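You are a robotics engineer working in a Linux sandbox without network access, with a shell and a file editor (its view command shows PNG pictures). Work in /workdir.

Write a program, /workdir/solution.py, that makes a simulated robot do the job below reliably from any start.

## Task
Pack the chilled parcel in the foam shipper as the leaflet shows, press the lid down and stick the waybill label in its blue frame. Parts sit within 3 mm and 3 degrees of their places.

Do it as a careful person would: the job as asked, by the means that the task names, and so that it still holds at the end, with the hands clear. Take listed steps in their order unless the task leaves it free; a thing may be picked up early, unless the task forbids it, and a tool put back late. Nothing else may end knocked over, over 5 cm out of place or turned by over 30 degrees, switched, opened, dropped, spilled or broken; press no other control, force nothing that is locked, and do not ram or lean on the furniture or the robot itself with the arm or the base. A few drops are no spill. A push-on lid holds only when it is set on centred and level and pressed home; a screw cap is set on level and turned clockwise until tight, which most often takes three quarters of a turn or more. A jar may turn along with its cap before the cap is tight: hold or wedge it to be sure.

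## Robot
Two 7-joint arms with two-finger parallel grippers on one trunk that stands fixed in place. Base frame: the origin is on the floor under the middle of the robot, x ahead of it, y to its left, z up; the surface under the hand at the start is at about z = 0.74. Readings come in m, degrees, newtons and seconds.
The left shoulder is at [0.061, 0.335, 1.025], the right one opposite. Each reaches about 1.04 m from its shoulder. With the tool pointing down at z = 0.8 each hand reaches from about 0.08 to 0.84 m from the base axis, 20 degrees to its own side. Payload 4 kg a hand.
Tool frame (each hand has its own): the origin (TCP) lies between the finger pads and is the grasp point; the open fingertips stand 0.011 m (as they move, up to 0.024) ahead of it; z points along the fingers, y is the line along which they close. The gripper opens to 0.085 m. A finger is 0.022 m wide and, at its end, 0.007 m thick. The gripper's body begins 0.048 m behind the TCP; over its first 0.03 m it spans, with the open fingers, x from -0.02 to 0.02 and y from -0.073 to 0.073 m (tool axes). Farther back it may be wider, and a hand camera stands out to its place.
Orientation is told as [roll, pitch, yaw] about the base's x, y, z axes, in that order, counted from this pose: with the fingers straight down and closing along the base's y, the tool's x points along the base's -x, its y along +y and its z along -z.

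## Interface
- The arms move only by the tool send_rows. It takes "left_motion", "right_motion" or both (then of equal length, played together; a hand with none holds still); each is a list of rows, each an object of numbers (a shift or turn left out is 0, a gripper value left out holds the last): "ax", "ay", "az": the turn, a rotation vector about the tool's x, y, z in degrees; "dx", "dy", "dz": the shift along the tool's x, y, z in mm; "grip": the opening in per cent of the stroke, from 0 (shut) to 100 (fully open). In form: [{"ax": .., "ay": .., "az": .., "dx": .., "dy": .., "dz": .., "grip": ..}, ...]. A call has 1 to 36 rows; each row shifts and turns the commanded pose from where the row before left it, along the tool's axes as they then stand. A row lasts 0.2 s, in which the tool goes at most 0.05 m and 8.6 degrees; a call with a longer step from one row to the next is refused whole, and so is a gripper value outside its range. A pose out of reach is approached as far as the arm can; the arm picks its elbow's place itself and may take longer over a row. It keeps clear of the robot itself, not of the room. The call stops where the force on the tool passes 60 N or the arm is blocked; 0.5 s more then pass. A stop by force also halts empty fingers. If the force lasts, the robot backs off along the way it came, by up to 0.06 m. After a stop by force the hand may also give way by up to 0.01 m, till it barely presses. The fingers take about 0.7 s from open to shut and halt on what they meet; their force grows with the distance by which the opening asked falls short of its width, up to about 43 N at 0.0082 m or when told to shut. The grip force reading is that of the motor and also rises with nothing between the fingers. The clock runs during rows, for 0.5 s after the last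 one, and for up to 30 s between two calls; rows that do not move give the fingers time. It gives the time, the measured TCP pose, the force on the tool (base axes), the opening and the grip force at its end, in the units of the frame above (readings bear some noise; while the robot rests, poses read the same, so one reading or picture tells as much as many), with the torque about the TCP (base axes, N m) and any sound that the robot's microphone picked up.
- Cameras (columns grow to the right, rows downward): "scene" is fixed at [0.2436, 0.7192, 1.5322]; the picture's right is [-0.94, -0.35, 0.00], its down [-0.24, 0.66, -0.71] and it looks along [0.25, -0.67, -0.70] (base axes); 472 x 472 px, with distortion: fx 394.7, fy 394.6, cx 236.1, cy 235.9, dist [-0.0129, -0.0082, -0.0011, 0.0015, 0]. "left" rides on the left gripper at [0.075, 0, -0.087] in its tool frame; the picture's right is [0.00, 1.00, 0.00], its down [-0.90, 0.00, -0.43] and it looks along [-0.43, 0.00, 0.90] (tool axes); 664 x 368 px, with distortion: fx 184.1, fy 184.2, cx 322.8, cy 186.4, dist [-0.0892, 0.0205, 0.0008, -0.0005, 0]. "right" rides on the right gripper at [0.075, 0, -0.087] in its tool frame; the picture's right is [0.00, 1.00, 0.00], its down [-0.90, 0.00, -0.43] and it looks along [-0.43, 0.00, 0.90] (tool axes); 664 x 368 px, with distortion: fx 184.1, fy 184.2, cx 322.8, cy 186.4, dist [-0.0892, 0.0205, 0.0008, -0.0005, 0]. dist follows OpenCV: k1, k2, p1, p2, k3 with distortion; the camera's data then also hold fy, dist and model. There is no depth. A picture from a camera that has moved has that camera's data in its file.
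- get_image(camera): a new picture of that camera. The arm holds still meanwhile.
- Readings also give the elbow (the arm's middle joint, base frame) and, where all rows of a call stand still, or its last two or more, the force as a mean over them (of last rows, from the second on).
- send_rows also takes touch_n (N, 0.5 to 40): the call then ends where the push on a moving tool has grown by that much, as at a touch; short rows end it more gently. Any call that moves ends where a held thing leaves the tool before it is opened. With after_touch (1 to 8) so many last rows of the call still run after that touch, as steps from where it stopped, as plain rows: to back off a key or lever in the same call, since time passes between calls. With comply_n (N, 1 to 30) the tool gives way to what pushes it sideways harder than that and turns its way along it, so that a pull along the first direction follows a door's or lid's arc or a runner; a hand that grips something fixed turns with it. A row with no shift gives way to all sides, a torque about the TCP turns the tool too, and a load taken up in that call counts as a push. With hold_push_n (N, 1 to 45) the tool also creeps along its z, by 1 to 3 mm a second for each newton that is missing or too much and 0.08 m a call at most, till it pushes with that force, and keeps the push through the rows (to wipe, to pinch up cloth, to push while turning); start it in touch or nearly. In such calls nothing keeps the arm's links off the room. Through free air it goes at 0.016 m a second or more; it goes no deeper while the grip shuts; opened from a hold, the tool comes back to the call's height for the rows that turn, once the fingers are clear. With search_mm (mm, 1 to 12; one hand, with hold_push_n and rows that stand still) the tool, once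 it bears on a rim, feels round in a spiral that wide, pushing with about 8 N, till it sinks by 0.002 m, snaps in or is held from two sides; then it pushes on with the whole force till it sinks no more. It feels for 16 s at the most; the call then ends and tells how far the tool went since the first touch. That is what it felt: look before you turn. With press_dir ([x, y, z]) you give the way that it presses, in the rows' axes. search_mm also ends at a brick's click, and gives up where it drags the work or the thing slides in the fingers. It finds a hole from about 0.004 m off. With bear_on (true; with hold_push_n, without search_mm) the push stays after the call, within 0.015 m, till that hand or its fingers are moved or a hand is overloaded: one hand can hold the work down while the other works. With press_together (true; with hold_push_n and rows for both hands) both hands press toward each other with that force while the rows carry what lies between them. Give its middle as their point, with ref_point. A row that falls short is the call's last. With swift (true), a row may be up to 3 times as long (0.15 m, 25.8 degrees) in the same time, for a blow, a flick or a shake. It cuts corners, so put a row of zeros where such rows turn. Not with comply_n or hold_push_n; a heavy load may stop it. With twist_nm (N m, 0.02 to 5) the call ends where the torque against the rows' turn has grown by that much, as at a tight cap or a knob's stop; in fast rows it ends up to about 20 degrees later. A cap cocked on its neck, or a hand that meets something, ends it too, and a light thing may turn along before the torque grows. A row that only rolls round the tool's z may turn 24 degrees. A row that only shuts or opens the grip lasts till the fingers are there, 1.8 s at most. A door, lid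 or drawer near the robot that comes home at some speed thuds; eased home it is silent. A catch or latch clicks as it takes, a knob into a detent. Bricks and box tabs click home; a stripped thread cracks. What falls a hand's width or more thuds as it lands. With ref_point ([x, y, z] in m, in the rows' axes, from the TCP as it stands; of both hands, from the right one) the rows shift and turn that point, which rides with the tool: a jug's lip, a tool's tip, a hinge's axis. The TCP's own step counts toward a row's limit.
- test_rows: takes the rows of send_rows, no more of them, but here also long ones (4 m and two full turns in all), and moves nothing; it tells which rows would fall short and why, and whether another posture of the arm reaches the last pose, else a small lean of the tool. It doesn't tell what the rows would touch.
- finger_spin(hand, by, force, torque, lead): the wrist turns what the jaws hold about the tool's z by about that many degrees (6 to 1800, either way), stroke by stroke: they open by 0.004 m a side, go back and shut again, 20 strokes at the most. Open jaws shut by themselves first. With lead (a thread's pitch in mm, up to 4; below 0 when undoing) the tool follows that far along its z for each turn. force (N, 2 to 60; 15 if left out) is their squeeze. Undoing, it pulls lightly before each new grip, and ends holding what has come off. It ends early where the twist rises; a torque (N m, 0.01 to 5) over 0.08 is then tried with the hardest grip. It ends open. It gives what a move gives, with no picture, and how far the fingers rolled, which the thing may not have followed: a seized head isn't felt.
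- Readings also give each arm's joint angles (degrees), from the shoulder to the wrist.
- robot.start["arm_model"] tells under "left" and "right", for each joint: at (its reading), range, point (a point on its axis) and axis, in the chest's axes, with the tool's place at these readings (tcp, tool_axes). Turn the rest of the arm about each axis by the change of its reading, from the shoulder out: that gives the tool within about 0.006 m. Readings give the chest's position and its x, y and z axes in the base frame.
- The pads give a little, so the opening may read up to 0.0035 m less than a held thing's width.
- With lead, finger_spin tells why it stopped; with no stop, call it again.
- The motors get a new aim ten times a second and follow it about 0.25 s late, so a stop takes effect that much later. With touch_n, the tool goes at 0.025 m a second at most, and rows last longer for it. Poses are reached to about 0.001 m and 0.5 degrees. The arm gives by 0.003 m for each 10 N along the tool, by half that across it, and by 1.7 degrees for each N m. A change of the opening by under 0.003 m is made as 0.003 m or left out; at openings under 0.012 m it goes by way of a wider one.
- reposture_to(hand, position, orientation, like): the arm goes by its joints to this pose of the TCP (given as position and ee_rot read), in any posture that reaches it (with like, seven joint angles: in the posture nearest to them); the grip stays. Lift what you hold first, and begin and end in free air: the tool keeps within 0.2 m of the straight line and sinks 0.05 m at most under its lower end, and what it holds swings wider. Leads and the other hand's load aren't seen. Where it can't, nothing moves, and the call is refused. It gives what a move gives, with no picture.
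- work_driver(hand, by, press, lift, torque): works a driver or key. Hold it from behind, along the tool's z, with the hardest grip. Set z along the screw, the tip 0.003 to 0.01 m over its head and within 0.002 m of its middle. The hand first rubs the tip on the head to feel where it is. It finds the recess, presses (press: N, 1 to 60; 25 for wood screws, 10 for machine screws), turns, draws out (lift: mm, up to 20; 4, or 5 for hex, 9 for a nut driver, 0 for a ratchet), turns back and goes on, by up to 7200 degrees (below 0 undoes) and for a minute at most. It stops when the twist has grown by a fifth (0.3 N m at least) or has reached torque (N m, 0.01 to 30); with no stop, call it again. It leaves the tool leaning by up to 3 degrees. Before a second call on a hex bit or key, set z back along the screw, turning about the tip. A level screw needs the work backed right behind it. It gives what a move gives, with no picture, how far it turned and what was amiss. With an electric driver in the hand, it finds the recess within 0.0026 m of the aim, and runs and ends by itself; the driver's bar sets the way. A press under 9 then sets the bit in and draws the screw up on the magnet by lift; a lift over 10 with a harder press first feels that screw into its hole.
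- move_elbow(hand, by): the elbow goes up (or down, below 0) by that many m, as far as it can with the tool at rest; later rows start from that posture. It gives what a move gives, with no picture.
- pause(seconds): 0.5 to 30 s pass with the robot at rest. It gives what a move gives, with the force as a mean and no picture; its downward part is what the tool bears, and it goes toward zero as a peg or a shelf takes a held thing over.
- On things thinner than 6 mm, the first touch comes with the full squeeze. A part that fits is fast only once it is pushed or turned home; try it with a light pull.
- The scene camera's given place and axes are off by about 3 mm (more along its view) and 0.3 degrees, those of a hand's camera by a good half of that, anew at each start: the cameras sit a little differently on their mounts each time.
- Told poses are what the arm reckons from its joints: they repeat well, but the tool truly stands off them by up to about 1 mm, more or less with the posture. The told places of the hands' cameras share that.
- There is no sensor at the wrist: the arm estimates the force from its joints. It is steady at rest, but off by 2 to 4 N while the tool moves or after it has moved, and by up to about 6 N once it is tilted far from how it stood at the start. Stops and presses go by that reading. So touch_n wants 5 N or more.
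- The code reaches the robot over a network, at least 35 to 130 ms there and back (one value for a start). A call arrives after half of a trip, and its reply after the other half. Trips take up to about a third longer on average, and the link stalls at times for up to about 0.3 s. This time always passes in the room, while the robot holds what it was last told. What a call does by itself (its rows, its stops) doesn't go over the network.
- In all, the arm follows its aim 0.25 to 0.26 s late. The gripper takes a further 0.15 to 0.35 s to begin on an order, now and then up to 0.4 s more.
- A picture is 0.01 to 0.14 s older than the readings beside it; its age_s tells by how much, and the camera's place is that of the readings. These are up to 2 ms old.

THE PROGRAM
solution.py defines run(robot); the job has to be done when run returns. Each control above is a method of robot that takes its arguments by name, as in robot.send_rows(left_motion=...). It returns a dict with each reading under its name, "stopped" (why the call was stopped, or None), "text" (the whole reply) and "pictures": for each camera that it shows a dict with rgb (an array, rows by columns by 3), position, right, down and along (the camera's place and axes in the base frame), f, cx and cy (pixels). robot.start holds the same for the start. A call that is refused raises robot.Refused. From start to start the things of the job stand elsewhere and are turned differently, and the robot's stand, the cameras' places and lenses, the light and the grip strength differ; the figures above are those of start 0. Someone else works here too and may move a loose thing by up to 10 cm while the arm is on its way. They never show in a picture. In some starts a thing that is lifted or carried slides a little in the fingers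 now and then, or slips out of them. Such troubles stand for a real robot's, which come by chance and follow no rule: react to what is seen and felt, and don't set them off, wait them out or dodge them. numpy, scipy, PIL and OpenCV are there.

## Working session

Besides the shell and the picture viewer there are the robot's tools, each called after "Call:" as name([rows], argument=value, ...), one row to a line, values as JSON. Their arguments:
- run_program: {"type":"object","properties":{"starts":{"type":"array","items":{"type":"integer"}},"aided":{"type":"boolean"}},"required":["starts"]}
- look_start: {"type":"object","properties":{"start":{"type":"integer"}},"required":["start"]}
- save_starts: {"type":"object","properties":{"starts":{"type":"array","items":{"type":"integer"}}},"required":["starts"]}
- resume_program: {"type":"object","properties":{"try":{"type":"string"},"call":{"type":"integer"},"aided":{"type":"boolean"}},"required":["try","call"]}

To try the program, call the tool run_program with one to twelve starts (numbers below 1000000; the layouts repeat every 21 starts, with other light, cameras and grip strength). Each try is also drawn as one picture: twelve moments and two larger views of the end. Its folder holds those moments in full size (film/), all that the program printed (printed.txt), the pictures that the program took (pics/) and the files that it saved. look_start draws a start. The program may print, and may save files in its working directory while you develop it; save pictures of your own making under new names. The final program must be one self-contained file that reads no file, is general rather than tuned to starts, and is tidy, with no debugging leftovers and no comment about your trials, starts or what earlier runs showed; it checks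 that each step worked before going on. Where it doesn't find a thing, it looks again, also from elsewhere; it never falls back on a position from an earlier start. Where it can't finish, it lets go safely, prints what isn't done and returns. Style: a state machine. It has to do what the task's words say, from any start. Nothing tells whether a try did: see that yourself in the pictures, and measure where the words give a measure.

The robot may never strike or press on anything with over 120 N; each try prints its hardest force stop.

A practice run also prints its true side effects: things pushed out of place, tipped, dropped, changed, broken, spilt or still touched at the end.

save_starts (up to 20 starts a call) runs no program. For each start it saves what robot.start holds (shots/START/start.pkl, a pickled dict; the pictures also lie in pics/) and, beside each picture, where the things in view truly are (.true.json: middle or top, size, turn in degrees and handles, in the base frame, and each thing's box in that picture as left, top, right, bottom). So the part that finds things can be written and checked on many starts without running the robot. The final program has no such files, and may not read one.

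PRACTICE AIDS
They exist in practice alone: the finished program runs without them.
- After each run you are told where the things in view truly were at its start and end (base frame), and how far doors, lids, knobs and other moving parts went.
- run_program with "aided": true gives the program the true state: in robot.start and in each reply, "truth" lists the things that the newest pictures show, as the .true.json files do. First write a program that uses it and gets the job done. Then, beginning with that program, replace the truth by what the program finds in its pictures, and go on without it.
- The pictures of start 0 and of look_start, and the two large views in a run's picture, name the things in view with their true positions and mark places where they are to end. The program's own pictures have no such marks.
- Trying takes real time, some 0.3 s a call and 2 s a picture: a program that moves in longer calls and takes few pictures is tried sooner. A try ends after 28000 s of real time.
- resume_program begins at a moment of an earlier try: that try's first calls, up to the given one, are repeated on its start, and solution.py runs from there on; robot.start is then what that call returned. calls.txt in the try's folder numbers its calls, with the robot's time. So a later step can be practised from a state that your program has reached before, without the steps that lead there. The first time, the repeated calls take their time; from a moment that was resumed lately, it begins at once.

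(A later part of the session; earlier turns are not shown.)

```bash
cd /workdir; cat src/p65_label.py src/p68_find.py
```

```text
# ---------------------------------------------------------------- handling the label

LABEL_BITE = 0.018                      # how far the fingers reach over the label's short edge
LABEL_OPENING = 0.028
PANEL = 2 * LABEL_HALF[0] / 3           # the label bends much like three stiff panels on springy hinges
FAR_EDGE, FAR_PANEL = Pose((LABEL_HALF[0], 0, 0)), (LABEL_HALF[0] - PANEL / 2, 0, 0)
# The far panel's rise in degrees while it is steered, while it is checked, and once the glue has taken.
STEEP, SHALLOW, LAID = 28, 12, -20
# How a hand may stand to watch the label: its distance, height and pitch.
STANCES = ((0.10, 0.06, 35), (0.14, 0.06, 43), (0.19, 0.06, 53), (0.15, 0.10, 35), (0.12, 0.08, 20), (0.16, 0.07, 25))


def label_hold(x, height, slope, flip, swing):
    """A hand that holds a sheet by its faces, in the axes of the label or its frame: the fingertips are at x and
    `height`, and the pads slope down along x. `flip` tells the camera's side; `swing` turns the pads in their plane."""
    axes = hand_axes(90 * flip, 0, flip * (90 - slope)) @ turn((0, 1, 0), swing)
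    return Pose(np.array([x, 0, height]) - tip_ahead(0) * axes[:, 2], axes)


class LabelPlan:
    """The label's move: the arm, its pinch on the feeder, and the end of the frame from which it is laid."""

    def __init__(self, arm, thing, flip, swing, pinch_slope, end, slope):
        self.arm, self.thing, self.flip, self.swing, self.slope = arm, thing, flip, swing, slope
        self.pinch = label_hold(LABEL_BITE - LABEL_HALF[0], 0, pinch_slope, flip, swing)
        self.end, self.hanging = Pose.flat(0, 0, LID_TOP, end), 44 + slope / 2
        self.shift, self.release, self.tries = Pose(), 0.012, 0

    def pick(self):
        return self.thing.pose @ self.pinch

    def turn_back(self, room):
        return self.pick()

    def outline(self):
        """Where the label's far end may hang, in tool axes."""
        down = -label_hold(0, 0, self.slope, self.flip, self.swing).R[2]
        return (tip_ahead(0) + 3 * PANEL - LABEL_BITE) * np.array([UP, down])

    def frame(self, room):
        return room.one(LID).pose @ self.end

    def laying(self, room, rise):
        """The hand's pose while the label rests on its far edge and the far panel rises by this angle.
        Below 0 that panel lies flat, and the middle one comes down."""
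        lengths = np.array([PANEL - LABEL_BITE, PANEL, PANEL])
        slopes = np.radians([self.slope, (self.slope + 2 * rise) / 3 + 5, max(rise, 0)])
        x, height = LABEL_HALF[0] - lengths @ np.cos(slopes), lengths @ np.sin(slopes)
        return self.frame(room) @ self.shift @ label_hold(x, height, self.slope, self.flip, self.swing)

    def arc(self, room, high, low):
        return [self.laying(room, rise) for rise in np.linspace(high, low, int((high - low) / 4) + 2)]


def label_plan(room, arms):
    """The easiest way to take the label to its frame that the other arm can watch, or None."""
    label, options = room.one(LABEL), []
    for (arm, watcher), flip, swing in itertools.product((arms, arms[::-1]), SIDES, (0, 12, -12, 24, -24, 36, -36)):
        pinches, back = [], -0.03 * label.pose.R[:, 0]
        for slope in (15, 25, 35, 45):
            tool = LabelPlan(arm, label, flip, swing, slope, 0, 44).pick()
            cost = sum(effort(room, arm, pose, LABEL_OPENING, label) for pose in (tool, tool.moved(back)))
            pinches.append((cost / 2 + (slope / 15) ** 2 + abs(swing) / 2, slope))
        pinch_cost, pinch_slope = min(pinches)
        for end, slope in itertools.product((0, 180), range(44, 81, 6)):
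            plan = LabelPlan(arm, label, flip, swing, pinch_slope, end, slope)
            cost = sum(effort(room, arm, plan.laying(room, rise), plan.release, label) for rise in (plan.hanging, LAID))
            options.append((pinch_cost + cost / 2 + slope / 4, plan, watcher))
    return next((plan for cost, plan, watcher in sorted(options, key=first)
                 if np.isfinite(cost) and len(lookouts(room, watcher, plan)) > 2), None)


def lookouts(room, arm, plan):
    """Poses from which the arm sees the label's far panel, clear of the arm that lays it, the best first."""
    frame, options = plan.frame(room), []
    sweep = plan.arc(room, plan.hanging + 20, LAID)[::-6] + [plan.arm.aim]
    bodies = [plan.arm.body(pose, plan.release) for pose in sweep]
    for side, (distance, height, pitch) in itertools.product(range(75, 286, 15), STANCES):
        post = frame @ Pose(FAR_PANEL - distance * heading(side) + height * UP, hand_axes(side, pitch))
        cost = 50 * (distance + height) + abs(side - 180) / 30 + effort(room, arm, post, FULL_OPENING, None)
        if np.isfinite(cost):
            options.append((cost + arm.crowding(post, FULL_OPENING, bodies), post))
    return [post for cost, post in sorted(options, key=first) if np.isfinite(cost)]


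def sight_frame(view, last):
    """The pose of the blue frame, from its far end in this view; None if it isn't about where it was."""
    edges = [line.only(line.points[:, 0] > 0.03) for line in frame_lines(0.0, pitch=0.003)]
    fit = Fit(lambda eye: edges, last, [view], reaches=(7, 4, 2, 2))
    return fit.pose if fit.good() and apart(fit.pose, last) < 0.008 else None


def shows_paper(view, pose):
    """Tells whether this view shows paper where a label at this pose would lie."""
    points = pose.at([(x, y, 0) for x in np.linspace(-0.03, 0.05, 9) for y in np.linspace(-0.03, 0.03, 7)])
    seen = view.sees(points)
    return view.sample(view.plane("is paper"), view.project(points))[seen].sum() > 0.4 * seen.sum()


def ink(view, pose, half):
    """The print on a flat patch, one value a millimetre: how much darker it is than its paper."""
    xs, ys = (np.arange(-round(1000 * h), round(1000 * h) + 1) / 1000 for h in half)
    uv = view.project(pose.at(np.stack(np.meshgrid(xs, ys, [0.0], indexing="ij"), -1)[:, :, 0]))
    light = cv2.GaussianBlur(view.sample(np.ascontiguousarray(view.rgb[..., 2]), uv), (0, 0), 1.0) + 1
    paper = cv2.morphologyEx(light, cv2.MORPH_CLOSE, np.ones((17, 17)))
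    return (1 - light / paper) * cv2.erode(view.sample(view.clear, uv), np.ones((5, 5)))


class Print:
    """The print on the label's far panel, as a view shows it on the label at a known pose."""

    HALF = np.array([PANEL / 2, LABEL_HALF[1]]) - 0.002

    def __init__(self, view, pose):
        self.ink = ink(view, pose @ Pose(FAR_PANEL), self.HALF)

    def match(self, view, last, rise=0.0):
        """The pose that the label will take in the axes of the frame, which was last seen at `last`, if its far
        panel is let down from about this rise. None if the view doesn't show both."""
        frame = sight_frame(view, last)
        if not frame:
            return None

        def scores(x, y, yaw, rise, reach=0.0):
            edge = frame @ Pose.flat(x / 1000, y / 1000, 0, yaw) @ FAR_EDGE @ Pose(R=turn((0, 1, 0), rise))
            seen = ink(view, edge @ Pose((-PANEL / 2, 0, 0)), self.HALF + (0, reach))
            return cv2.matchTemplate(seen, self.ink, cv2.TM_CCOEFF_NORMED)[0]

        grid = list(itertools.product(range(-27, 28, 3), range(-15, 16, 5)))
        rough = np.array([scores(x, 0, yaw, rise, 0.03) for x, yaw in grid])
        node, y = np.unravel_index(rough.argmax(), rough.shape)
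        start = np.array([grid[node][0], y - 30, grid[node][1], rise])
        simplex = start + np.vstack([np.zeros(4), np.diag([1.5, 1, 2, 5])])
        best = optimize.minimize(lambda x: -scores(*x)[0], start, method="Nelder-Mead",
                                 options={"initial_simplex": simplex, "xatol": 0.05})
        return Pose.flat(*best.x[:2] / 1000, 0, best.x[2]) if best.fun < -0.7 else None


# ---------------------------------------------------------------- finding things

STOCK = {LID: 1, LABEL: 1, CHILLI: 4, HONEY: 2, BRICK: 4, LONG_DIVIDER: 1, SHORT_DIVIDER: 2}
DIVIDERS = (LONG_DIVIDER, SHORT_DIVIDER)
BENCH = (0.22, 0.96, -0.68, 0.60)
CROWDED = 0.35                          # the share of its edges that a part still shows among its like


def around(pose, radius):
    return pose.p[0] - radius, pose.p[0] + radius, pose.p[1] - radius, pose.p[1] + radius


def racked(rack, views):
    """Fits of the dividers that stand in a rack at this pose."""
    fits = [(kind, Fit(kind.shape, rack @ Pose((0, slot, RACK_TOP)), views, reaches=(4, 2, 2)))
            for kind, slot in zip((LONG_DIVIDER, SHORT_DIVIDER, SHORT_DIVIDER), RACK_SLOTS)]
    return [(kind, fit) for kind, fit in fits if fit.good(0.3)]


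def find_rack(views):
    """The pose of the divider rack, or None."""
    poses = [Fit(RACK.shape, pose, views, reaches=(8, 4, 2, 2)).pose
             for pose, score in RACK.spot(views, BENCH, 4) if score > 0.55]
    poses = [pose if pose.R[0, 1] < 0 else pose @ Pose.flat(0, 0, 0, 180) for pose in poses]
    return max(poses, key=lambda pose: sum(fit.share for _, fit in racked(pose, views)), default=None)


def spot_shipper(views):
    """The rough pose of the open shipper, which the lid resembles, or None."""
    lids = [fit.pose for fit in LID.find(views, BENCH) if fit.good(0.5)]
    spots = [pose for pose, score in SHIPPER.spot(views, BENCH, 3)
             if score > 0.35 and not any(apart(pose, lid) < 0.08 for lid in lids)]
    return spots[0] if spots else None


def sight_shipper(room, views, guesses=()):
    """Notes where these views show the shipper, or its lid once that is on: about where it was, or near
    one of the guesses. Tells whether they show it."""
    shipper, lid = room.one(SHIPPER), room.at(LID_PLACE)
    top, fits = lid or shipper, []
    for guess in [top.pose] + [top.likeliest(guess) for guess in guesses]:
        contents = [guess.at(top.pose.local(thing.corners())) for thing in room.things if thing.place and not lid]
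        fits.append(Fit(top.kind.shape, guess, [view.without(contents) for view in views], reaches=(7, 4, 2, 2)))
    fit = max(fits, key=lambda fit: fit.share * fit.good())
    if fit.good(0.72):
        room.move(shipper, Pose.flat(*fit.pose.p[:2], TABLE, fit.pose.yaw))
    return fit.good(0.72)


def find_lid(views, last):
    """The pose of the lid, which may lie tilted on other things, near its last pose; or None."""
    guesses = [last] + [pose for base in (0, 0.03, LEDGE, 0.075)
                        for pose, _ in LID.spot(views, around(last, 0.16), 1, TABLE + base)]
    fits = [Fit(LID.shape, pose @ Pose(R=turn((1, 0, 0), lean)), views, 2 * ANYHOW, reaches=(14, 10, 7, 4, 2, 2))
            for pose in guesses for lean in (0, 12, -12)]
    fit = max(fits, key=lambda fit: fit.share * fit.good())
    return fit.pose if fit.good(0.6) else None


def locate(room, thing, views, radius=0.14):
    """Notes where these views show a loose thing and its like nearby. Tells whether they show the thing."""
    kind = thing.kind
    if kind in DIVIDERS or room.in_shipper(thing.pose):
        fit = Fit(kind.top_shape, thing.pose, views, reaches=(6, 3, 2))
        if fit.good(CROWDED):
            room.move(thing, fit.pose)
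        if fit.good(CROWDED) or kind in DIVIDERS:
            return fit.good(CROWDED)
    loose = room.loose(kind)
    fits = [fit for fit in kind.find(views, around(thing.pose, radius), len(loose) + 1, [thing.pose])
            if fit.good() and not room.in_shipper(fit.pose)]
    for other, fit in sorted(itertools.product(loose, fits), key=lambda pair: apart(pair[0].pose, pair[1].pose)):
        if other in loose and fit in fits and apart(other.pose, fit.pose) < (1.5 * radius if other is thing else 0.02):
            room.move(other, fit.pose)
            loose.remove(other)
            fits.remove(fit)
    return thing not in loose


def stands_packed(thing, view):
    """Tells whether this view shows a packed part in its place."""
    fit = Fit(thing.kind.top_shape, thing.pose, [view], reaches=(6, 3, 2))
    return fit.good(0.72 if thing.kind in DIVIDERS else CROWDED) and apart(fit.pose, thing.pose) < 0.004


def align_on_finger(view, tool, opening):
    """Corrects a view's camera by where it shows the other hand's finger against the divider that this holds."""
    finger = np.vstack(finger_sections(opening)[:2]) * [1, np.sign(tool.local(view.camera.p)[1]), 1]
    sideways = freedoms(("shift", tool.R[:, 0], 0.003))
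    fit = Fit(lambda eye: [silhouette("blue", [finger], eye, 0.002)], tool, [view], sideways)
    if fit.good(0.35):
        view.camera = view.camera.moved(tool.p - fit.pose.p)
```

```bash
cd /workdir; cat src/p69_fallen.py
```

```text
# ---------------------------------------------------------------- finding what has fallen

def skin(pieces, count=600):
    """Points spread evenly over convex pieces, and their outward normals, as long as the area that each stands for."""
    hulls = [spatial.ConvexHull(piece) for piece in pieces]
    a, b, c = np.vstack([hull.points[hull.simplices] for hull in hulls]).transpose(1, 0, 2)
    areas = np.r_[0, np.cumsum(np.linalg.norm(np.cross(b - a, c - a), axis=1) / 2)]
    share, face = np.modf(np.interp(np.arange(0.5, count) / count * areas[-1], areas, np.arange(len(areas))))
    face, mix = face.astype(int), (np.arange(count) * 0.618034 % 1)[:, None]
    points = a[face] + np.sqrt(share)[:, None] * ((b - a)[face] * mix + (c - a)[face] * (1 - mix))
    return points, np.vstack([hull.equations[:, :3] for hull in hulls])[face] * areas[-1] / count


class Look:
    """How a kind of part looks however it lies: its convex pieces, the mask of its colour, and the marks
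    on it, which are dark in the picture plane `plane` and tell its top from its bottom."""

    # The search's rounds: how many poses go on, their steps in metres, the pictures' blur, every which point counts.
    ROUNDS = ((400, 0.012, 3, 7), (120, 0.006, 2, 5), (40, 0.003, 1, 3), (12, 0.0012, 0.5, 1), (4, 0.0005, 0.5, 1))

    def __init__(self, kind, pieces, mask, plane, marks):
        self.kind, self.mask, self.plane, self.middle = kind, mask, plane, UP * kind.height / 2
        self.marks = np.array(marks) - self.middle
        points, normals = skin(pieces)
        coloured = spatial.distance.cdist(points, marks).min(1) > (0.004 if kind.period else 0.012)
        self.points, self.normals = points[coloured] - self.middle, normals[coloured]
        self.levers = np.sqrt(self.points.var(0).sum() - self.points.var(0))

    def evidence(self, view, bare, known):
        """For each pixel: 1 if it shows the colour and no known thing explains that, -1 if the part can't be there,
        and about 0 where it may be hidden."""
        alike = [t.corners() for t in known if t.kind in LOOKS and LOOKS[t.kind].mask == self.mask]
        mask = view.plane(self.mask)
        return view.without(alike).clear * (mask - (1 - mask) * (0.25 + 0.75 * bare.clear))

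    def overlaps(self, sights, centres, turns, every):
        """For each view and pose: the evidence summed over the part's picture, and that picture's area."""
        points = centres[:, None] + self.points[::every] @ turns.transpose(0, 2, 1)
        normals = self.normals[::every] @ turns.transpose(0, 2, 1)
        sunk, sums = (np.minimum(points[..., 2].min(1) - TABLE, 0) / 0.01) ** 2, []
        for view, evidence in sights:
            rays = view.camera.p - points
            weights = np.maximum((rays * normals).sum(-1), 0) / np.linalg.norm(rays, axis=-1) ** 3
            values = view.sample(evidence, view.project(points)) - sunk[:, None]
            sums.append(((weights * values).sum(1), weights.sum(1)))
        return np.array(sums).transpose(1, 0, 2)

    def find(self, views, room, area, sought=None, glimpse=False):
        """The pose of such a part in the area, or None. The things in the room are known, but for the sought one.
        Two views must show it; for a `glimpse`, one that shows it well will do."""
        known = [thing for thing in room.things if thing is not sought]
        cover = [t.pose.at(body.corners) for t in known if t.kind is not RACK for body in t.kind.bodies
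                 if body.corners[:, 2].max() > FLOOR]
        bare = [view.without(cover) for view in views]
        rng, maps = np.random.default_rng(0), [self.evidence(*pair, known) for pair in zip(views, bare)]
        grid = np.mgrid[area[0]:area[1]:0.008, area[2]:area[3]:0.008, TABLE:TABLE + 0.11:10j].reshape(3, -1).T
        columns, blurred = grid.reshape(-1, 10, 3), [cv2.GaussianBlur(image.clip(0), (0, 0), 4) for image in maps]
        votes = np.array([view.sample(image, view.project(columns)) for view, image in zip(views, blurred)])
        votes = (votes.sum(0) - votes.max(0)).ravel() ** 3 + 1e-12
        centres = grid[rng.choice(len(grid), 1500, p=votes / votes.sum())]
        turns = Rotation.random(1500, rng).as_matrix()
        for keep, step, blur, every in self.ROUNDS:
            sights = [(view, cv2.GaussianBlur(image, (0, 0), blur)) for view, image in zip(views, maps)]
            best = self.overlaps(sights, centres, turns, every)[0].sum(0)
            order = np.argsort(-best)[:keep]
            centres, turns, best = centres[order], turns[order], best[order]
            for _ in range(60):
                steps = step * rng.normal(size=(keep, 6)) * (rng.random((keep, 6)) < 0.5)
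                tried = (np.clip(centres + steps[:, :3], grid[0], grid[-1] + 0.02 * UP),
                         turns @ Rotation.from_rotvec(steps[:, 3:] / self.levers).as_matrix())
                score = self.overlaps(sights, *tried, every)[0].sum(0)
                better = score > best
                centres[better], turns[better], best[better] = tried[0][better], tried[1][better], score[better]
        k = np.argmax(best)
        found = Pose(centres[k], turns[k])
        shown = np.sort(np.divide(*self.overlaps(sights, centres, turns, 1)[..., k]))
        seen = shown[-2] > 0.12 or glimpse and shown[-1] > 0.6
        if not seen or room.gaps(found.at(self.points), sought).min() > 0.012:
            return None
        fitted = not glimpse and self.fit_edges(found, views, room, sought)
        ways = [(fitted or found) @ Pose(R=turn((1, 0, 0), flip)) for flip in (0, 180)[:2 if self.kind.period else 1]]
        found = min(ways, key=lambda way: self.marks_brightness(way, bare) - 20 * way.R[2, 2])
        return self.at_rest(found, 4 if fitted else 8.5)

    def fit_edges(self, middle, views, room, sought):
        """A rounded part has no edges that would place it better than its colour does."""
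        return None

    def marks_brightness(self, middle, views):
        """How bright the spots are at which the marks would be, above all in the views where nothing can hide them."""
        samples = []
        for view in views:
            uv = view.project(middle.at(self.marks[self.marks[:, 1] * middle.local(view.camera.p)[1] >= 0]))
            samples.append((view.sample(view.plane(self.plane), uv), view.sample(view.clear, uv) + 0.02))
        values, weights = np.hstack(samples)
        return np.average(values, weights=weights)

    def at_rest(self, middle, doubt):
        """The pose of a part with this middle: flat on the table if it is so within `doubt` degrees, and never tilted
        into the table. A bottle is turned so that its y is level."""
        R = middle.R if self.kind.period else middle.R @ turn(UP, bearing(middle.R[2]))
        up = np.sign(R[2]) * np.eye(3)[np.argmax(np.abs(R[2]))]
        righting = Rotation.align_vectors([R[2]], [up])[0].as_rotvec()
        gap, flat_gap = (middle.p[2] - TABLE + ((self.kind.corners - self.middle) @ v).min() for v in (R[2], up))
        if np.linalg.norm(righting) < np.radians(doubt) and flat_gap < 0.005:
            middle = middle.raised(-flat_gap)
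        else:
            righting *= np.clip(-gap / max(flat_gap - gap, 0.001), 0, 1)
        return Pose(middle.p, R @ Rotation.from_rotvec(righting).as_matrix()) @ Pose(-self.middle)


class CardLook(Look):
    """How a divider looks. Its marks are its slots, which begin at the height `bottom`."""

    def __init__(self, kind, slots, bottom):
        marks = [(x, 0, bottom + z) for x in slots for z in np.arange(0.002, 0.02, 0.002)]
        super().__init__(kind, [kind.corners], "is card", "brown", marks)

    def fit_edges(self, middle, views, room, sought):
        """The pose of its middle by those of its edges that nothing hides, or None if too few of them agree."""
        def fit_from(guess):
            def shape(eye):
                edges = silhouette("tan", [self.kind.corners - self.middle], eye)
                return [edges.only(~room.hides(guess.at(edges.points), guess.at(eye), sought))]

            free = freedoms(*[("shift", axis, 0.008) for axis in guess.R.T], *zip(3 * ["turn"], guess.R.T, (20, 5, 5)))
            return Fit(shape, guess, views, free, reaches=(6, 4, 3, 2, 2))

        best = max((fit_from(middle @ Pose(R=turn((1, 0, 0), lean))) for lean in (0, 15, -15)),
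                   key=lambda fit: (2 * fit.share - 1) * fit.seen)
        return best.pose if best.good(0.65) else None

    def marks_brightness(self, middle, views):
        """How bright the slots would be against the card beside them."""
        lines = middle.at(self.marks + np.outer(np.arange(-7, 8), (0.001, 0, 0))[:, None])
        profile = np.mean([view.sample(view.plane(self.plane), view.project(lines)).mean(1) for view in views], 0)
        return 10 * (profile[4:-4] - np.minimum(profile[:-8], profile[8:])).min()


WHOLE_BOTTLE = [BOTTLE_PIECES[0], np.vstack([BOTTLE_PIECES[1], circle(0.026, 0)])]
LOOKS = {
    CHILLI: Look(CHILLI, WHOLE_BOTTLE, "is red", "red", circle(0.026, 0.022)),
    HONEY: Look(HONEY, WHOLE_BOTTLE, "is yellow", "yellow", circle(0.026, 0.022)),
    BRICK: Look(BRICK, BRICK_PIECES, "is ice", "blue",
                np.mgrid[-0.012:0.012:7j, -0.0095:0.0095:2j, 0.044:0.056:5j].reshape(3, -1).T),
    LONG_DIVIDER: CardLook(LONG_DIVIDER, (-0.030, 0.030), 0.022),
    SHORT_DIVIDER: CardLook(SHORT_DIVIDER, (0.0,), 0.0),
}


# ---------------------------------------------------------------- taking up what has fallen

class Hold:
    """A line across which a part can be pinched, its width there and the spots to pinch. The hand may lean from
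    that line by each of the `leans`, and its fingertips reach past the spot by each of the `bites`."""

    def __init__(self, across, width, spots, leans=(0,), bites=(0.012, 0.006, 0.0035)):
        self.across, self.width, self.spots, self.bites = across, width, spots, bites
        self.leans = mirrored(leans)


def mirrored(values):
    return sorted({side * value for value in values for side in SIDES})


def card_holds(stations):
    """A divider is pinched by its faces or by its long edges."""
    xs = mirrored(stations)
    return [Hold((0, 1, 0), 0.003, [(x, 0, 0.026) for x in xs], (0, 13, 26, 38, 50), (0.012, 0.006, 0.002)),
            Hold((0, 0, 1), 0.044, [(x, 0, 0.022) for x in xs], (0, 7, 14, 26), (0.012, 0.006, 0.0035, 0.002, 0.0005))]


BOTTLE_HOLDS = [Hold(heading(side), 0.052, [(0, 0, 0.015), (0, 0, 0.028)]) for side in range(0, 180, 30)]
HOLDS = {
    CHILLI: BOTTLE_HOLDS,
    HONEY: BOTTLE_HOLDS,
    BRICK: [Hold((1, 0, 0), 0.055, [(0, 0, 0.012), (0, 0, 0.022)]),
            Hold((0, 1, 0), 0.019, [(x, 0, 0.014) for x in (-0.014, 0, 0.014)])],
    LONG_DIVIDER: card_holds((0, 0.05, 0.066, 0.078)),
    SHORT_DIVIDER: card_holds((0.015, 0.032, 0.047)),
}


def pinches(thing):
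    """Grasps of a fallen part. The fingers come from as straight above as the line across it allows, pitched about
    that line and leaning from it. They tip a card that they take by its faces square to the pads."""
    down = -thing.pose.R[2]
    for hold, side in itertools.product(HOLDS[thing.kind], SIDES):
        y, width = side * np.array(hold.across), hold.width
        if abs(down @ y) > 0.92:
            continue
        z = unit(down - (down @ y) * y)
        axes = np.column_stack([np.cross(y, z), y, z])
        for spot, lean, pitch, bite in itertools.product(hold.spots, hold.leans, mirrored((0, 20, 40)), hold.bites):
            reach = bite + width / 2 * abs(np.sin(np.radians(lean))) - 0.011 * abs(np.sin(np.radians(pitch)))
            tool = Pose(spot, axes) @ Pose(reach * UP, turn((0, 1, 0), pitch)) @ Pose(-tip_ahead(width) * UP)
            askew = Pose(spot, turn(axes[:, 0], lean)) @ Pose(-np.array(spot))
            tool, tipped = (tool, askew) if width < 0.01 else (askew @ tool, Pose())
            cost = 300 * (0.012 - bite) + (pitch / 20) ** 2 + (lean / 10) ** 2 + 30 * abs(spot[0])
            least = round(width + 0.017 + 0.036 * np.sin(np.radians(tipped.tilt)), 3)
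            for opening, more in ((least, 4), (least + 0.012, 0))[:1 + (width < 0.01)]:
                yield Grasp(tool, width, opening, width + 0.011, 0.04, cost + more, tipped)


def clear_pinches(room, thing):
    """The pinches of a fallen part that haven't failed, and in which the fingers shut on nothing else."""
    cards = [other.pose.at(LOOKS[other.kind].points + LOOKS[other.kind].middle)
             for other in room.things if other.kind in DIVIDERS and other is not thing]
    for grasp in pinches(thing):
        tool, faces = grasp.on(thing), jaw_faces(grasp.opening)
        shut = tool.at(hand_points(max(grasp.width - 0.006, 0)))
        if (not thing.was_tried(tool) and room.gaps(shut, thing, 0.001).min() > -0.0016
                and all((tool.local(card) @ faces[:, :3].T + faces[:, 3]).max(1).min() > 0.003 for card in cards)):
            yield grasp


def hands_apart(held, taken):
    """The least gap between a hand that has a part in one grasp and a hand that comes to take it in another."""
    holder = held.tool.at(np.vstack([hand_points(held.release) - back * UP for back in (0, 0.01)]))
    taker = taken.tool.at(np.vstack([hand_points(taken.opening) - back * UP for back in (0, 0.01, 0.03)]))
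    return spatial.distance.cdist(holder, taker).min()


def meeting(room, giving, taking):
    """The part's pose in which one plan's hand best passes it to the other's, and the effort of both."""
    plans, thing = (giving, taking), giving.thing
    square = Rotation.align_vectors([(0.2, -0.7 * plan.arm.kinematics.outward, -0.7) for plan in plans],
                                    [plan.grasp.tool.R[:, 2] for plan in plans])[0]
    options = []
    for x, *angles in itertools.product((0.46, 0.56), (0, 25, -25), (0, -25, -50, 25), (0, 30, -30)):
        pose = Pose((x, 0, 0.96), (Rotation.from_euler("xyz", angles, degrees=True) * square).as_matrix())
        pose = pose @ Pose(-UP * thing.kind.height / 2)
        cost = sum(effort(room, plan.arm, pose @ plan.grasp.tool, plan.grasp.opening, thing) for plan in plans)
        options.append((cost, pose))
    for cost, pose in sorted(options, key=first)[:6]:
        body = giving.arm.body(pose @ giving.grasp.tool, giving.release)
        coming = pose @ taking.grasp.tool @ Pose(-0.09 * UP)
        if np.isfinite(cost + taking.arm.crowding(coming, taking.grasp.opening, [body])):
            return cost, pose
    return np.inf, None


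def rescue_plan(room, arms, thing, target, place):
    """The easiest way to pack a fallen part: in the grasp that takes it up, or else with the other hand. Or None."""
    grasps = list(clear_pinches(room, thing))
    usual = [] if thing.kind in DIVIDERS else GRASPS[thing.kind]
    direct = best_plan(room, arms, thing, usual + grasps, target, place)
    if direct or len(arms) < 2:
        return direct
    picks = [Plan(arm, thing, grasp, None, 0, grasp.cost + pick_effort(room, arm, thing, grasp))
             for arm in arms for grasp in grasps]
    puts = [plan for arm in arms for grasp in GRASPS[thing.kind] if not grasp.tipped.tilt
            for plan in [best_put(room, arm, thing, grasp, target, place)] if np.isfinite(plan.cost)]
    pairs = sorted(((pick.cost + put.cost, pick, put) for pick in picks for put in puts
                    if np.isfinite(pick.cost) and pick.arm is not put.arm), key=first)
    pairs, options = (pair for pair in pairs if hands_apart(pair[1].grasp, pair[2].grasp) > 0.015), []
    for cost, pick, put in itertools.islice(pairs, 24):
        extra, pose = meeting(room, pick, put)
        options.append((cost + extra, pick, put, pose))
    cost, pick, put, pose = min(options, key=first, default=(np.inf, None, None, None))
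    if not np.isfinite(cost):
        return None
    pick.place, pick.sequel = Place(thing.kind, pose, packed=False), put
    return pick


def free_shifts(room, thing):
    """The level shifts by which a fallen part can be slid, each with a cost that is low where it can be pinched."""
    look, middle = LOOKS[thing.kind], thing.middle()
    points = thing.pose.at(look.points[::3] + look.middle)
    least = min(room.gaps(points, thing).min(), 0) - 0.002
    ends = middle + np.outer(SIDES, thing.pose.R[:, 0]) * max(thing.kind.size - 0.03, 0)
    ends[:, 2] = TABLE + 0.01
    hands = [grasp.on(thing).at(hand_points(grasp.opening)) for grasp in pinches(thing)]
    hands = [hand for hand in hands if TABLE < hand[:, 2].min()]
    hands = hands[::len(hands) // 60 + 1]
    for side in [*range(0, 360, 15), *(end + off for end in (0, 180) for off in (-7, -3, 3, 7))]:
        for shift in np.outer(np.arange(0.01, 0.2, 0.01), heading(thing.pose.yaw + side)):
            if room.gaps(points + shift, thing).min() < least:
                break
            free = max(room.gaps(end[None] + shift, thing, 0.07)[1:].min() for end in ends)
            fitting = sum(room.gaps(hand + shift, thing, 0.004)[1:].min() > 0.003 for hand in hands)
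            remote = max(abs(middle[0] + shift[0] - 0.52) - 0.18, 0)
            yield 30 * np.linalg.norm(shift) - 400 * free + 40 / (1 + fitting / 3) + 200 * remote, shift


def drag_spots(room, thing):
    """Where the fingertips can slide a fallen part from, each spot with its cost and the way that it demands:
    on the part's top or, better, on the table or rack behind one of a divider's edges."""
    look, kind = LOOKS[thing.kind], thing.kind
    tops = thing.pose.at(look.points + look.middle)[unit(look.normals) @ thing.pose.R[2] > 0.7]
    tops = sorted(((40 + 150 * np.hypot(*(top - thing.middle())[:2]), top, 0 * UP) for top in tops), key=first)
    yield from tops[::len(tops) // 8 + 1]
    along = unit(thing.pose.R[:, 0] * [1, 1, 0])
    across, half = np.cross(UP, along), np.abs((thing.corners() - thing.middle()) @ np.cross(UP, along)).max()
    pushes = [(along, kind.corners[:, 0].max(), across * off) for off in np.linspace(-half, half, 11)]
    for side, (way, back, aside) in itertools.product(SIDES, pushes + [(across, half, 0 * UP)]):
        spot = thing.middle() + aside - side * (back + 0.018) * way
        if kind in DIVIDERS:
            yield 150 * np.linalg.norm(aside), np.r_[spot[:2], room.ground(spot)], side * way


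def drag_plan(room, arms, thing):
    """How to slide a fallen part to where it lies freer: the arm, its first pose and the level shift. Or None."""
    shifts, options = sorted(free_shifts(room, thing), key=first), []
    for cost, spot, way in drag_spots(room, thing):
        ways = [(more, shift + 0.01 * way) for more, shift in shifts if unit(shift) @ way >= 0.98 * way.any()][:40]
        for side, pitch in itertools.product(range(0, 360, 30), (0, 7, 25, 45)):
            pad = fingertips(spot, hand_axes(thing.pose.yaw + side, pitch))
            if not thing.was_tried(pad) and room.gaps(pad.at(hand_points(0.0)), thing, 0.001).min() > -0.001:
                options += [(cost + more + pitch / 8, pad, shift) for more, shift in ways]
    plans = []
    for cost, pad, shift in sorted(options, key=first):
        swept = (pad.at(hand_points(0.0)) + np.linspace(0, shift, 8)[:, None]).reshape(-1, 3)
        if room.gaps(swept, thing, 0.001).min() > -0.001:
            strains = [max(effort(room, arm, pose, 0.0, thing, -0.001) for pose in (pad, pad.moved(shift)))
                       for arm in arms]
            plans += [(cost + strain / 2, arm, pad, shift) for strain, arm in zip(strains, arms) if np.isfinite(strain)]
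        if len(plans) > 60:
            break
    return min(plans, key=first)[1:] if plans else None
```

```bash
cd /workdir; sed -n 1,300p src/p70_job.py
```

```text
# ---------------------------------------------------------------- the job

MOST_STEPS, MOST_SETBACKS, MOST_SURVEYS, MOST_DRAGS = 500, 20, 5, 8
# A part that doesn't go in is tried a little aside, in the shipper's axes.
NUDGES = 0.0015 * np.array([(0, 0, 0), (0, 0, 0), (1, 0, 0), (-1, 0, 0), (0, 1, 0), (0, -1, 0)])


class Job:
    """A state machine: each state is a method that does one step, checks it and gives the next state.
    A step that fails, or whose pictures give nothing to reckon with, leads to the state `recover`."""

    def __init__(self, robot):
        self.link, self.room = Link(robot), Room()
        self.arms = [Arm(self.link, hand) for hand in HANDS]
        self.views, self.pressed = {}, set()
        self.plan = self.print = self.sought = None
        self.setbacks = self.surveys = self.drags = 0

    def run(self):
        state, steps = self.survey, 0
        while state:
            try:
                state = state()
            except (Setback, ValueError) as setback:
                print(f"{state.__name__}: {setback}")
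                state = self.recover
                self.setbacks += 1
            steps += 1
            if state and (steps > MOST_STEPS or self.setbacks > MOST_SETBACKS):
                return self.finish()

    def free_arms(self):
        return [arm for arm in self.arms if not arm.load]

    def use(self, arm):
        """Makes this arm the working one, and puts the other out of the way."""
        self.arms.sort(key=lambda other: other is not arm)
        self.arms[1].retire(self.room)
        return arm

    def look_round(self, spot, again=False):
        """Three views of a spot from above, with a free arm."""
        arm, poses = easiest_views(self.room, self.free_arms(), spot, again)
        self.use(arm)
        views = []
        for pose in poses:
            arm.travel(pose, self.room)
            views.append(arm.look())
        return views

    def review(self, spot, again=False):
        """Looks round a spot where something fell, and notes if that has shifted the shipper or the lid."""
        room, views = self.room, self.look_round(spot, again)
        for lid in room.loose(LID):
            locate(room, lid, views)
        if not sight_shipper(room, views) and apart(room.one(SHIPPER).pose, Pose(spot)) < 0.2:
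            with contextlib.suppress(Setback):
                self.find_shipper()
        return views

    def look_down(self, spot, spin=0):
        """A close view of a spot from above, with a free arm."""
        arm = self.use(self.free_arms()[0])
        axes = hand_axes(bearing(arm.aim.R[:, 0]) + spin)
        arm.travel(arm.within_reach(Pose(spot - 0.03 * axes[:, 0], axes).at_height(spot[2] + 0.15)), self.room)
        return arm.look()

    def find_shipper(self):
        """Looks for the open shipper round its last place."""
        last = self.room.one(SHIPPER).pose
        views = self.look_round(last.p)
        if not sight_shipper(self.room, views, [pose for pose, _ in SHIPPER.spot(views, around(last, 0.16), 4)]):
            raise Setback("the shipper isn't in sight")

    # ---- taking stock

    def survey(self):
        """Each arm looks over its half of the bench, each time from a little elsewhere."""
        shift = np.array([(0, 0), (-0.09, 0.07), (0.04, -0.07)][self.surveys % 3])
        self.surveys += 1
        for arm in sorted(self.free_arms(), key=lambda arm: -abs(arm.pose.p[1])):
            if arm in self.views:
                continue
            self.use(arm)
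            out, views = arm.kinematics.outward, []
            for x, y, side in ((0.56, 0.42, -90), (0.56, 0.18, -90), (0.58, 0.04, 0)):
                pose = Pose((x + shift[0], out * (y + shift[1]), 1.03), hand_axes(out * side))
                arm.travel(arm.within_reach(pose), self.room)
                views.append(arm.look())
            if not arm.calibrated:
                self.calibrate(arm, views)
            self.views[arm] = views
        return self.take_stock

    def calibrate(self, arm, views):
        """Takes the camera's colour cast from the table, and its mount error from close looks at the shipper."""
        gain = (TABLE_COLOUR / np.median(np.vstack([view.table_colours() for view in views]), 0)).astype(np.float32)
        arm.gain = arm.gain * gain
        for view in views:
            view.rgb *= gain
        pose = spot_shipper(views)
        if not pose:
            raise Setback("the shipper isn't in sight")
        for side, height in ((-60, 0.92), (10, 0.90), (100, 0.88)):
            axes = hand_axes(-arm.kinematics.outward * side)
            arm.travel(arm.within_reach(Pose(pose.p - 0.025 * axes[:, 0], axes).at_height(height)), self.room)
            views.append(arm.look())
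        mount, pose = calibrate(views, SHIPPER.shape, pose, arm.mount)
        fits = [Fit(SHIPPER.shape, pose, [view], ON_LEVEL / 100, reaches=(2,)) for view in views]
        if any(fit.seen > 100 and fit.share < 0.5 for fit in fits) or not all(fit.good() for fit in fits[-3:]):
            raise Setback("the shipper's pictures don't agree")
        arm.mount, arm.calibrated = mount, True
        self.room.things = [Thing(SHIPPER, pose)]

    def take_stock(self):
        """Notes all things that aren't packed yet."""
        room, views, self.views = self.room, sum(self.views.values(), []), {}
        if not room.one(RACK):
            rack = find_rack(views)
            if not rack:
                raise Setback("the divider rack isn't in sight")
            room.furnish(rack, views)
        held = [arm.held for arm in self.arms]
        room.things = [thing for thing in room.things if thing.place or thing.kind in (SHIPPER, RACK) or thing in held]
        rack = room.one(RACK).pose
        room.things += [Thing(kind, fit.pose) for kind, fit in racked(rack, views)]
        area = (*BENCH[:2], rack.p[1] - 0.52, rack.p[1] + 0.58)
        for kind in (LID, LABEL, CHILLI, HONEY, BRICK):
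            fits = [fit for fit in kind.find(views, area, STOCK[kind] + 1) if not room.in_shipper(fit.pose)]
            room.things += [Thing(kind, fit.pose) for fit in fits[:STOCK[kind] - len(room.all(kind))]]
        for label in room.loose(LABEL):
            room.dispenser = label.pose = label.pose if label.pose.R[0, 0] > 0 else label.pose @ Pose.flat(0, 0, 0, 180)
        for kind, look in LOOKS.items():
            pose = len(room.all(kind)) < STOCK[kind] and look.find(views, room, area)
            if pose:
                self.sought = Thing(kind, pose, fallen=True)
                room.things.append(self.sought)
                return self.seek
        return self.choose

    def look_again(self):
        return self.survey if self.surveys < MOST_SURVEYS else self.finish

    def choose(self):
        """Picks the next step of the leaflet."""
        room, self.plan = self.room, None
        if not all(map(room.at, PACKING)):
            return self.plan_move
        if LID not in self.pressed:
            return self.press_lid
        if room.at(LABEL_PLACE):
            return self.inspect_label if LABEL in self.pressed else self.press_label
        self.plan = next((arm.load for arm in self.arms if arm.load), None)
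        if self.plan:
            return self.post_watcher
        return self.sight_label if room.one(LABEL) else self.look_again

    # ---- packing

    def plan_move(self):
        room, shipper, arms = self.room, self.room.one(SHIPPER).pose, self.free_arms()
        place = next(place for place in PACKING if not room.at(place))
        loose = sorted(room.loose(place.kind), key=lambda thing: apart(thing.pose, shipper))
        target = shipper @ place.pose
        fallen, standing = ([thing for thing in loose if thing.fallen == case] for case in (True, False))
        plans = itertools.chain((rescue_plan(room, arms, thing, target, place) for thing in fallen),
                                (best_plan(room, arms, thing, GRASPS[thing.kind], target, place) for thing in standing),
                                (staging_plan(room, arms, thing, target) for thing in standing))
        self.plan = next(filter(None, plans), None)
        if self.plan:
            return self.approach
        self.sought = next(iter(fallen), None)
        return self.drag if fallen and self.drags < MOST_DRAGS else self.look_again

    def drag(self):
        """Draws a fallen part that can't be taken up out into the open, with the fingertips pressed on it."""
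        self.drags += 1
        plan = drag_plan(self.room, self.free_arms(), self.sought)
        if not plan:
            return self.look_again
        arm, pad, shift = plan
        self.sought.note_try(pad)
        self.use(arm).travel(pad.raised(0.03), self.room, opening=0)
        arm.line(pad.raised(-0.015), 0.003, touch_n=6)
        arm.follow(between(arm.aim, arm.aim.moved(shift), 0.005), hold_push_n=7, press_dir=(-pad.R[2]).tolist())
        arm.lift(0.05)
        self.sought.pose = self.sought.pose.moved(shift)
        return self.seek

    def approach(self):
        plan, arm = self.plan, self.use(self.plan.arm)
        planned = plan.thing.pose
        arm.travel(arm.within_reach(plan.before(0.018)), self.room, plan.grasp.opening)
        if plan.thing.fallen:
            return self.take
        if not locate(self.room, plan.thing, [arm.look()]):
            raise Setback(f"the {plan.thing.kind.name} isn't where it was")
        if apart(planned, plan.thing.pose) > 0.008 or planned.angle_to(plan.thing.pose) > 8:
            return self.choose
        return self.take

    def take(self):
        plan, arm = self.plan, self.plan.arm
        pick = plan.pick()
        plan.thing.note_try(pick)
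        arm.go(plan.before(0.005))
        if arm.line(pick, 0.005, touch_n=10):
            arm.settle(pick)
        elif not (plan.thing.fallen and arm.is_at(pick, 0.005, 3)):
            raise Setback("the fingers met something")
        arm.grip(0)
        if plan.thing.kind is LID:
            arm.follow([arm.aim])
        if not plan.is_held():
            arm.grip(plan.grasp.opening)
            raise Setback(f"the fingers missed the {plan.thing.kind.name}")
        arm.load = plan
        if not plan.grasp.tipped.tilt:
            plan.note_hold(arm.pose)
        way_out = UP if plan.thing.fallen else (plan.thing.pose @ plan.grasp.tipped).R[:, 2]
        arm.line(arm.aim.moved(0.02 * way_out), 0.007)
        return self.carry

    def hand_over(self):
        """Passes the part to the other hand, which takes it as it has to go in."""
        giving, taking, room = self.plan, self.plan.sequel, self.room
        giver, taker = giving.arm, taking.arm
        giver.travel(giving.put(room), room)
        giving.check_hold()
        hold = giver.pose @ giving.in_hand @ taking.grasp.tool
        taker.travel(hold @ Pose(-0.09 * UP), room, taking.grasp.opening)
        taker.go(hold @ Pose(-0.05 * UP), 0.02)
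        if taker.line(hold, 0.005, touch_n=8):
            taker.grip(0)
        if not taking.is_held():
            taker.grip(taking.grasp.opening)
            taker.back_off(0.09)
            raise Setback(f"the other hand missed the {giving.thing.kind.name}")
        self.plan = taker.load = taking
        giver.let_go()
        giver.back_off(0.08)
        return self.carry

    def carry(self):
        """Brings the thing over the shipper, and looks at both."""
        plan, arm, room = self.plan, self.use(self.plan.arm), self.room
        kind = plan.thing.kind
        plan.check_hold()
        if plan.sequel:
            return self.hand_over
        if plan.unsure:
            return self.show_divider
        above = plan.put(room).raised(room.highest(plan.thing) + HEADROOM - plan.target(room).p[2])
        if kind is LID:
            above = above.moved(0.14 * above.R[:, 1] * np.sign(above.R[:, 1] @ (plan.pick().p - above.p) or 1))
        arm.travel(arm.within_reach(above), room)
        plan.check_hold()
        if not plan.place.packed:
            return self.set_down
        view = arm.look()
        if kind not in DIVIDERS:
            plan.note_slide(view, plan.held_kind().shape)
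        view.hide(arm.pose.at(plan.outline()))
        if not sight_shipper(room, [view]) and plan.searches < 2:
            return self.seek_shipper
        return self.set_lid if plan.place is LID_PLACE else self.insert

    def seek_shipper(self):
        """The free hand looks for the shipper, as the one that carries doesn't see it."""
        self.plan.searches += 1
        self.find_shipper()
        return self.carry

    def line_up(self, entry):
        """Brings the held thing over its place and down to the entry. Gives by how much the aim must lead."""
        arm = self.plan.arm
        if apart(arm.aim, entry) > 0.004 or arm.aim.angle_to(entry) > 2:
            arm.go(arm.within_reach(entry.at_height(max(arm.aim.p[2], entry.p[2] + 0.015))))
        if not arm.line(entry, 0.005, touch_n=8):
            raise Setback(f"the {self.plan.thing.kind.name} met something above its place")
        return arm.settle(entry).p - entry.p

    def insert(self):
        """Lowers the thing till it touches, which must be where it stands on the floor."""
        plan, arm, room = self.plan, self.plan.arm, self.room
        axes = room.one(SHIPPER).pose.R
        put, bias = plan.put(room).moved(axes @ NUDGES[plan.tries % len(NUDGES)]), axes @ plan.place.bias
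        rim = LIP - FLOOR
        put = put.moved(self.line_up(put.moved(bias).raised(rim + 0.005)))
        corners = [arm.aim, put.moved(bias).raised(rim - 0.006), put.raised(rim - 0.012), put.raised(0.006)]
        path = [pose for a, b in zip(corners, corners[1:]) for pose in between(a, b, 0.004)]
        arm.follow(path + between(corners[-1], put.raised(-0.01), 0.002), touch_n=8)
        if not plan.is_held() or abs(arm.pose.p[2] - plan.put(room).p[2]) > 0.005:
            raise Setback(f"the {plan.thing.kind.name} doesn't go in")
        return self.let_go

    def set_down(self):
        """Lowers the thing onto its spot outside the shipper till it touches."""
```

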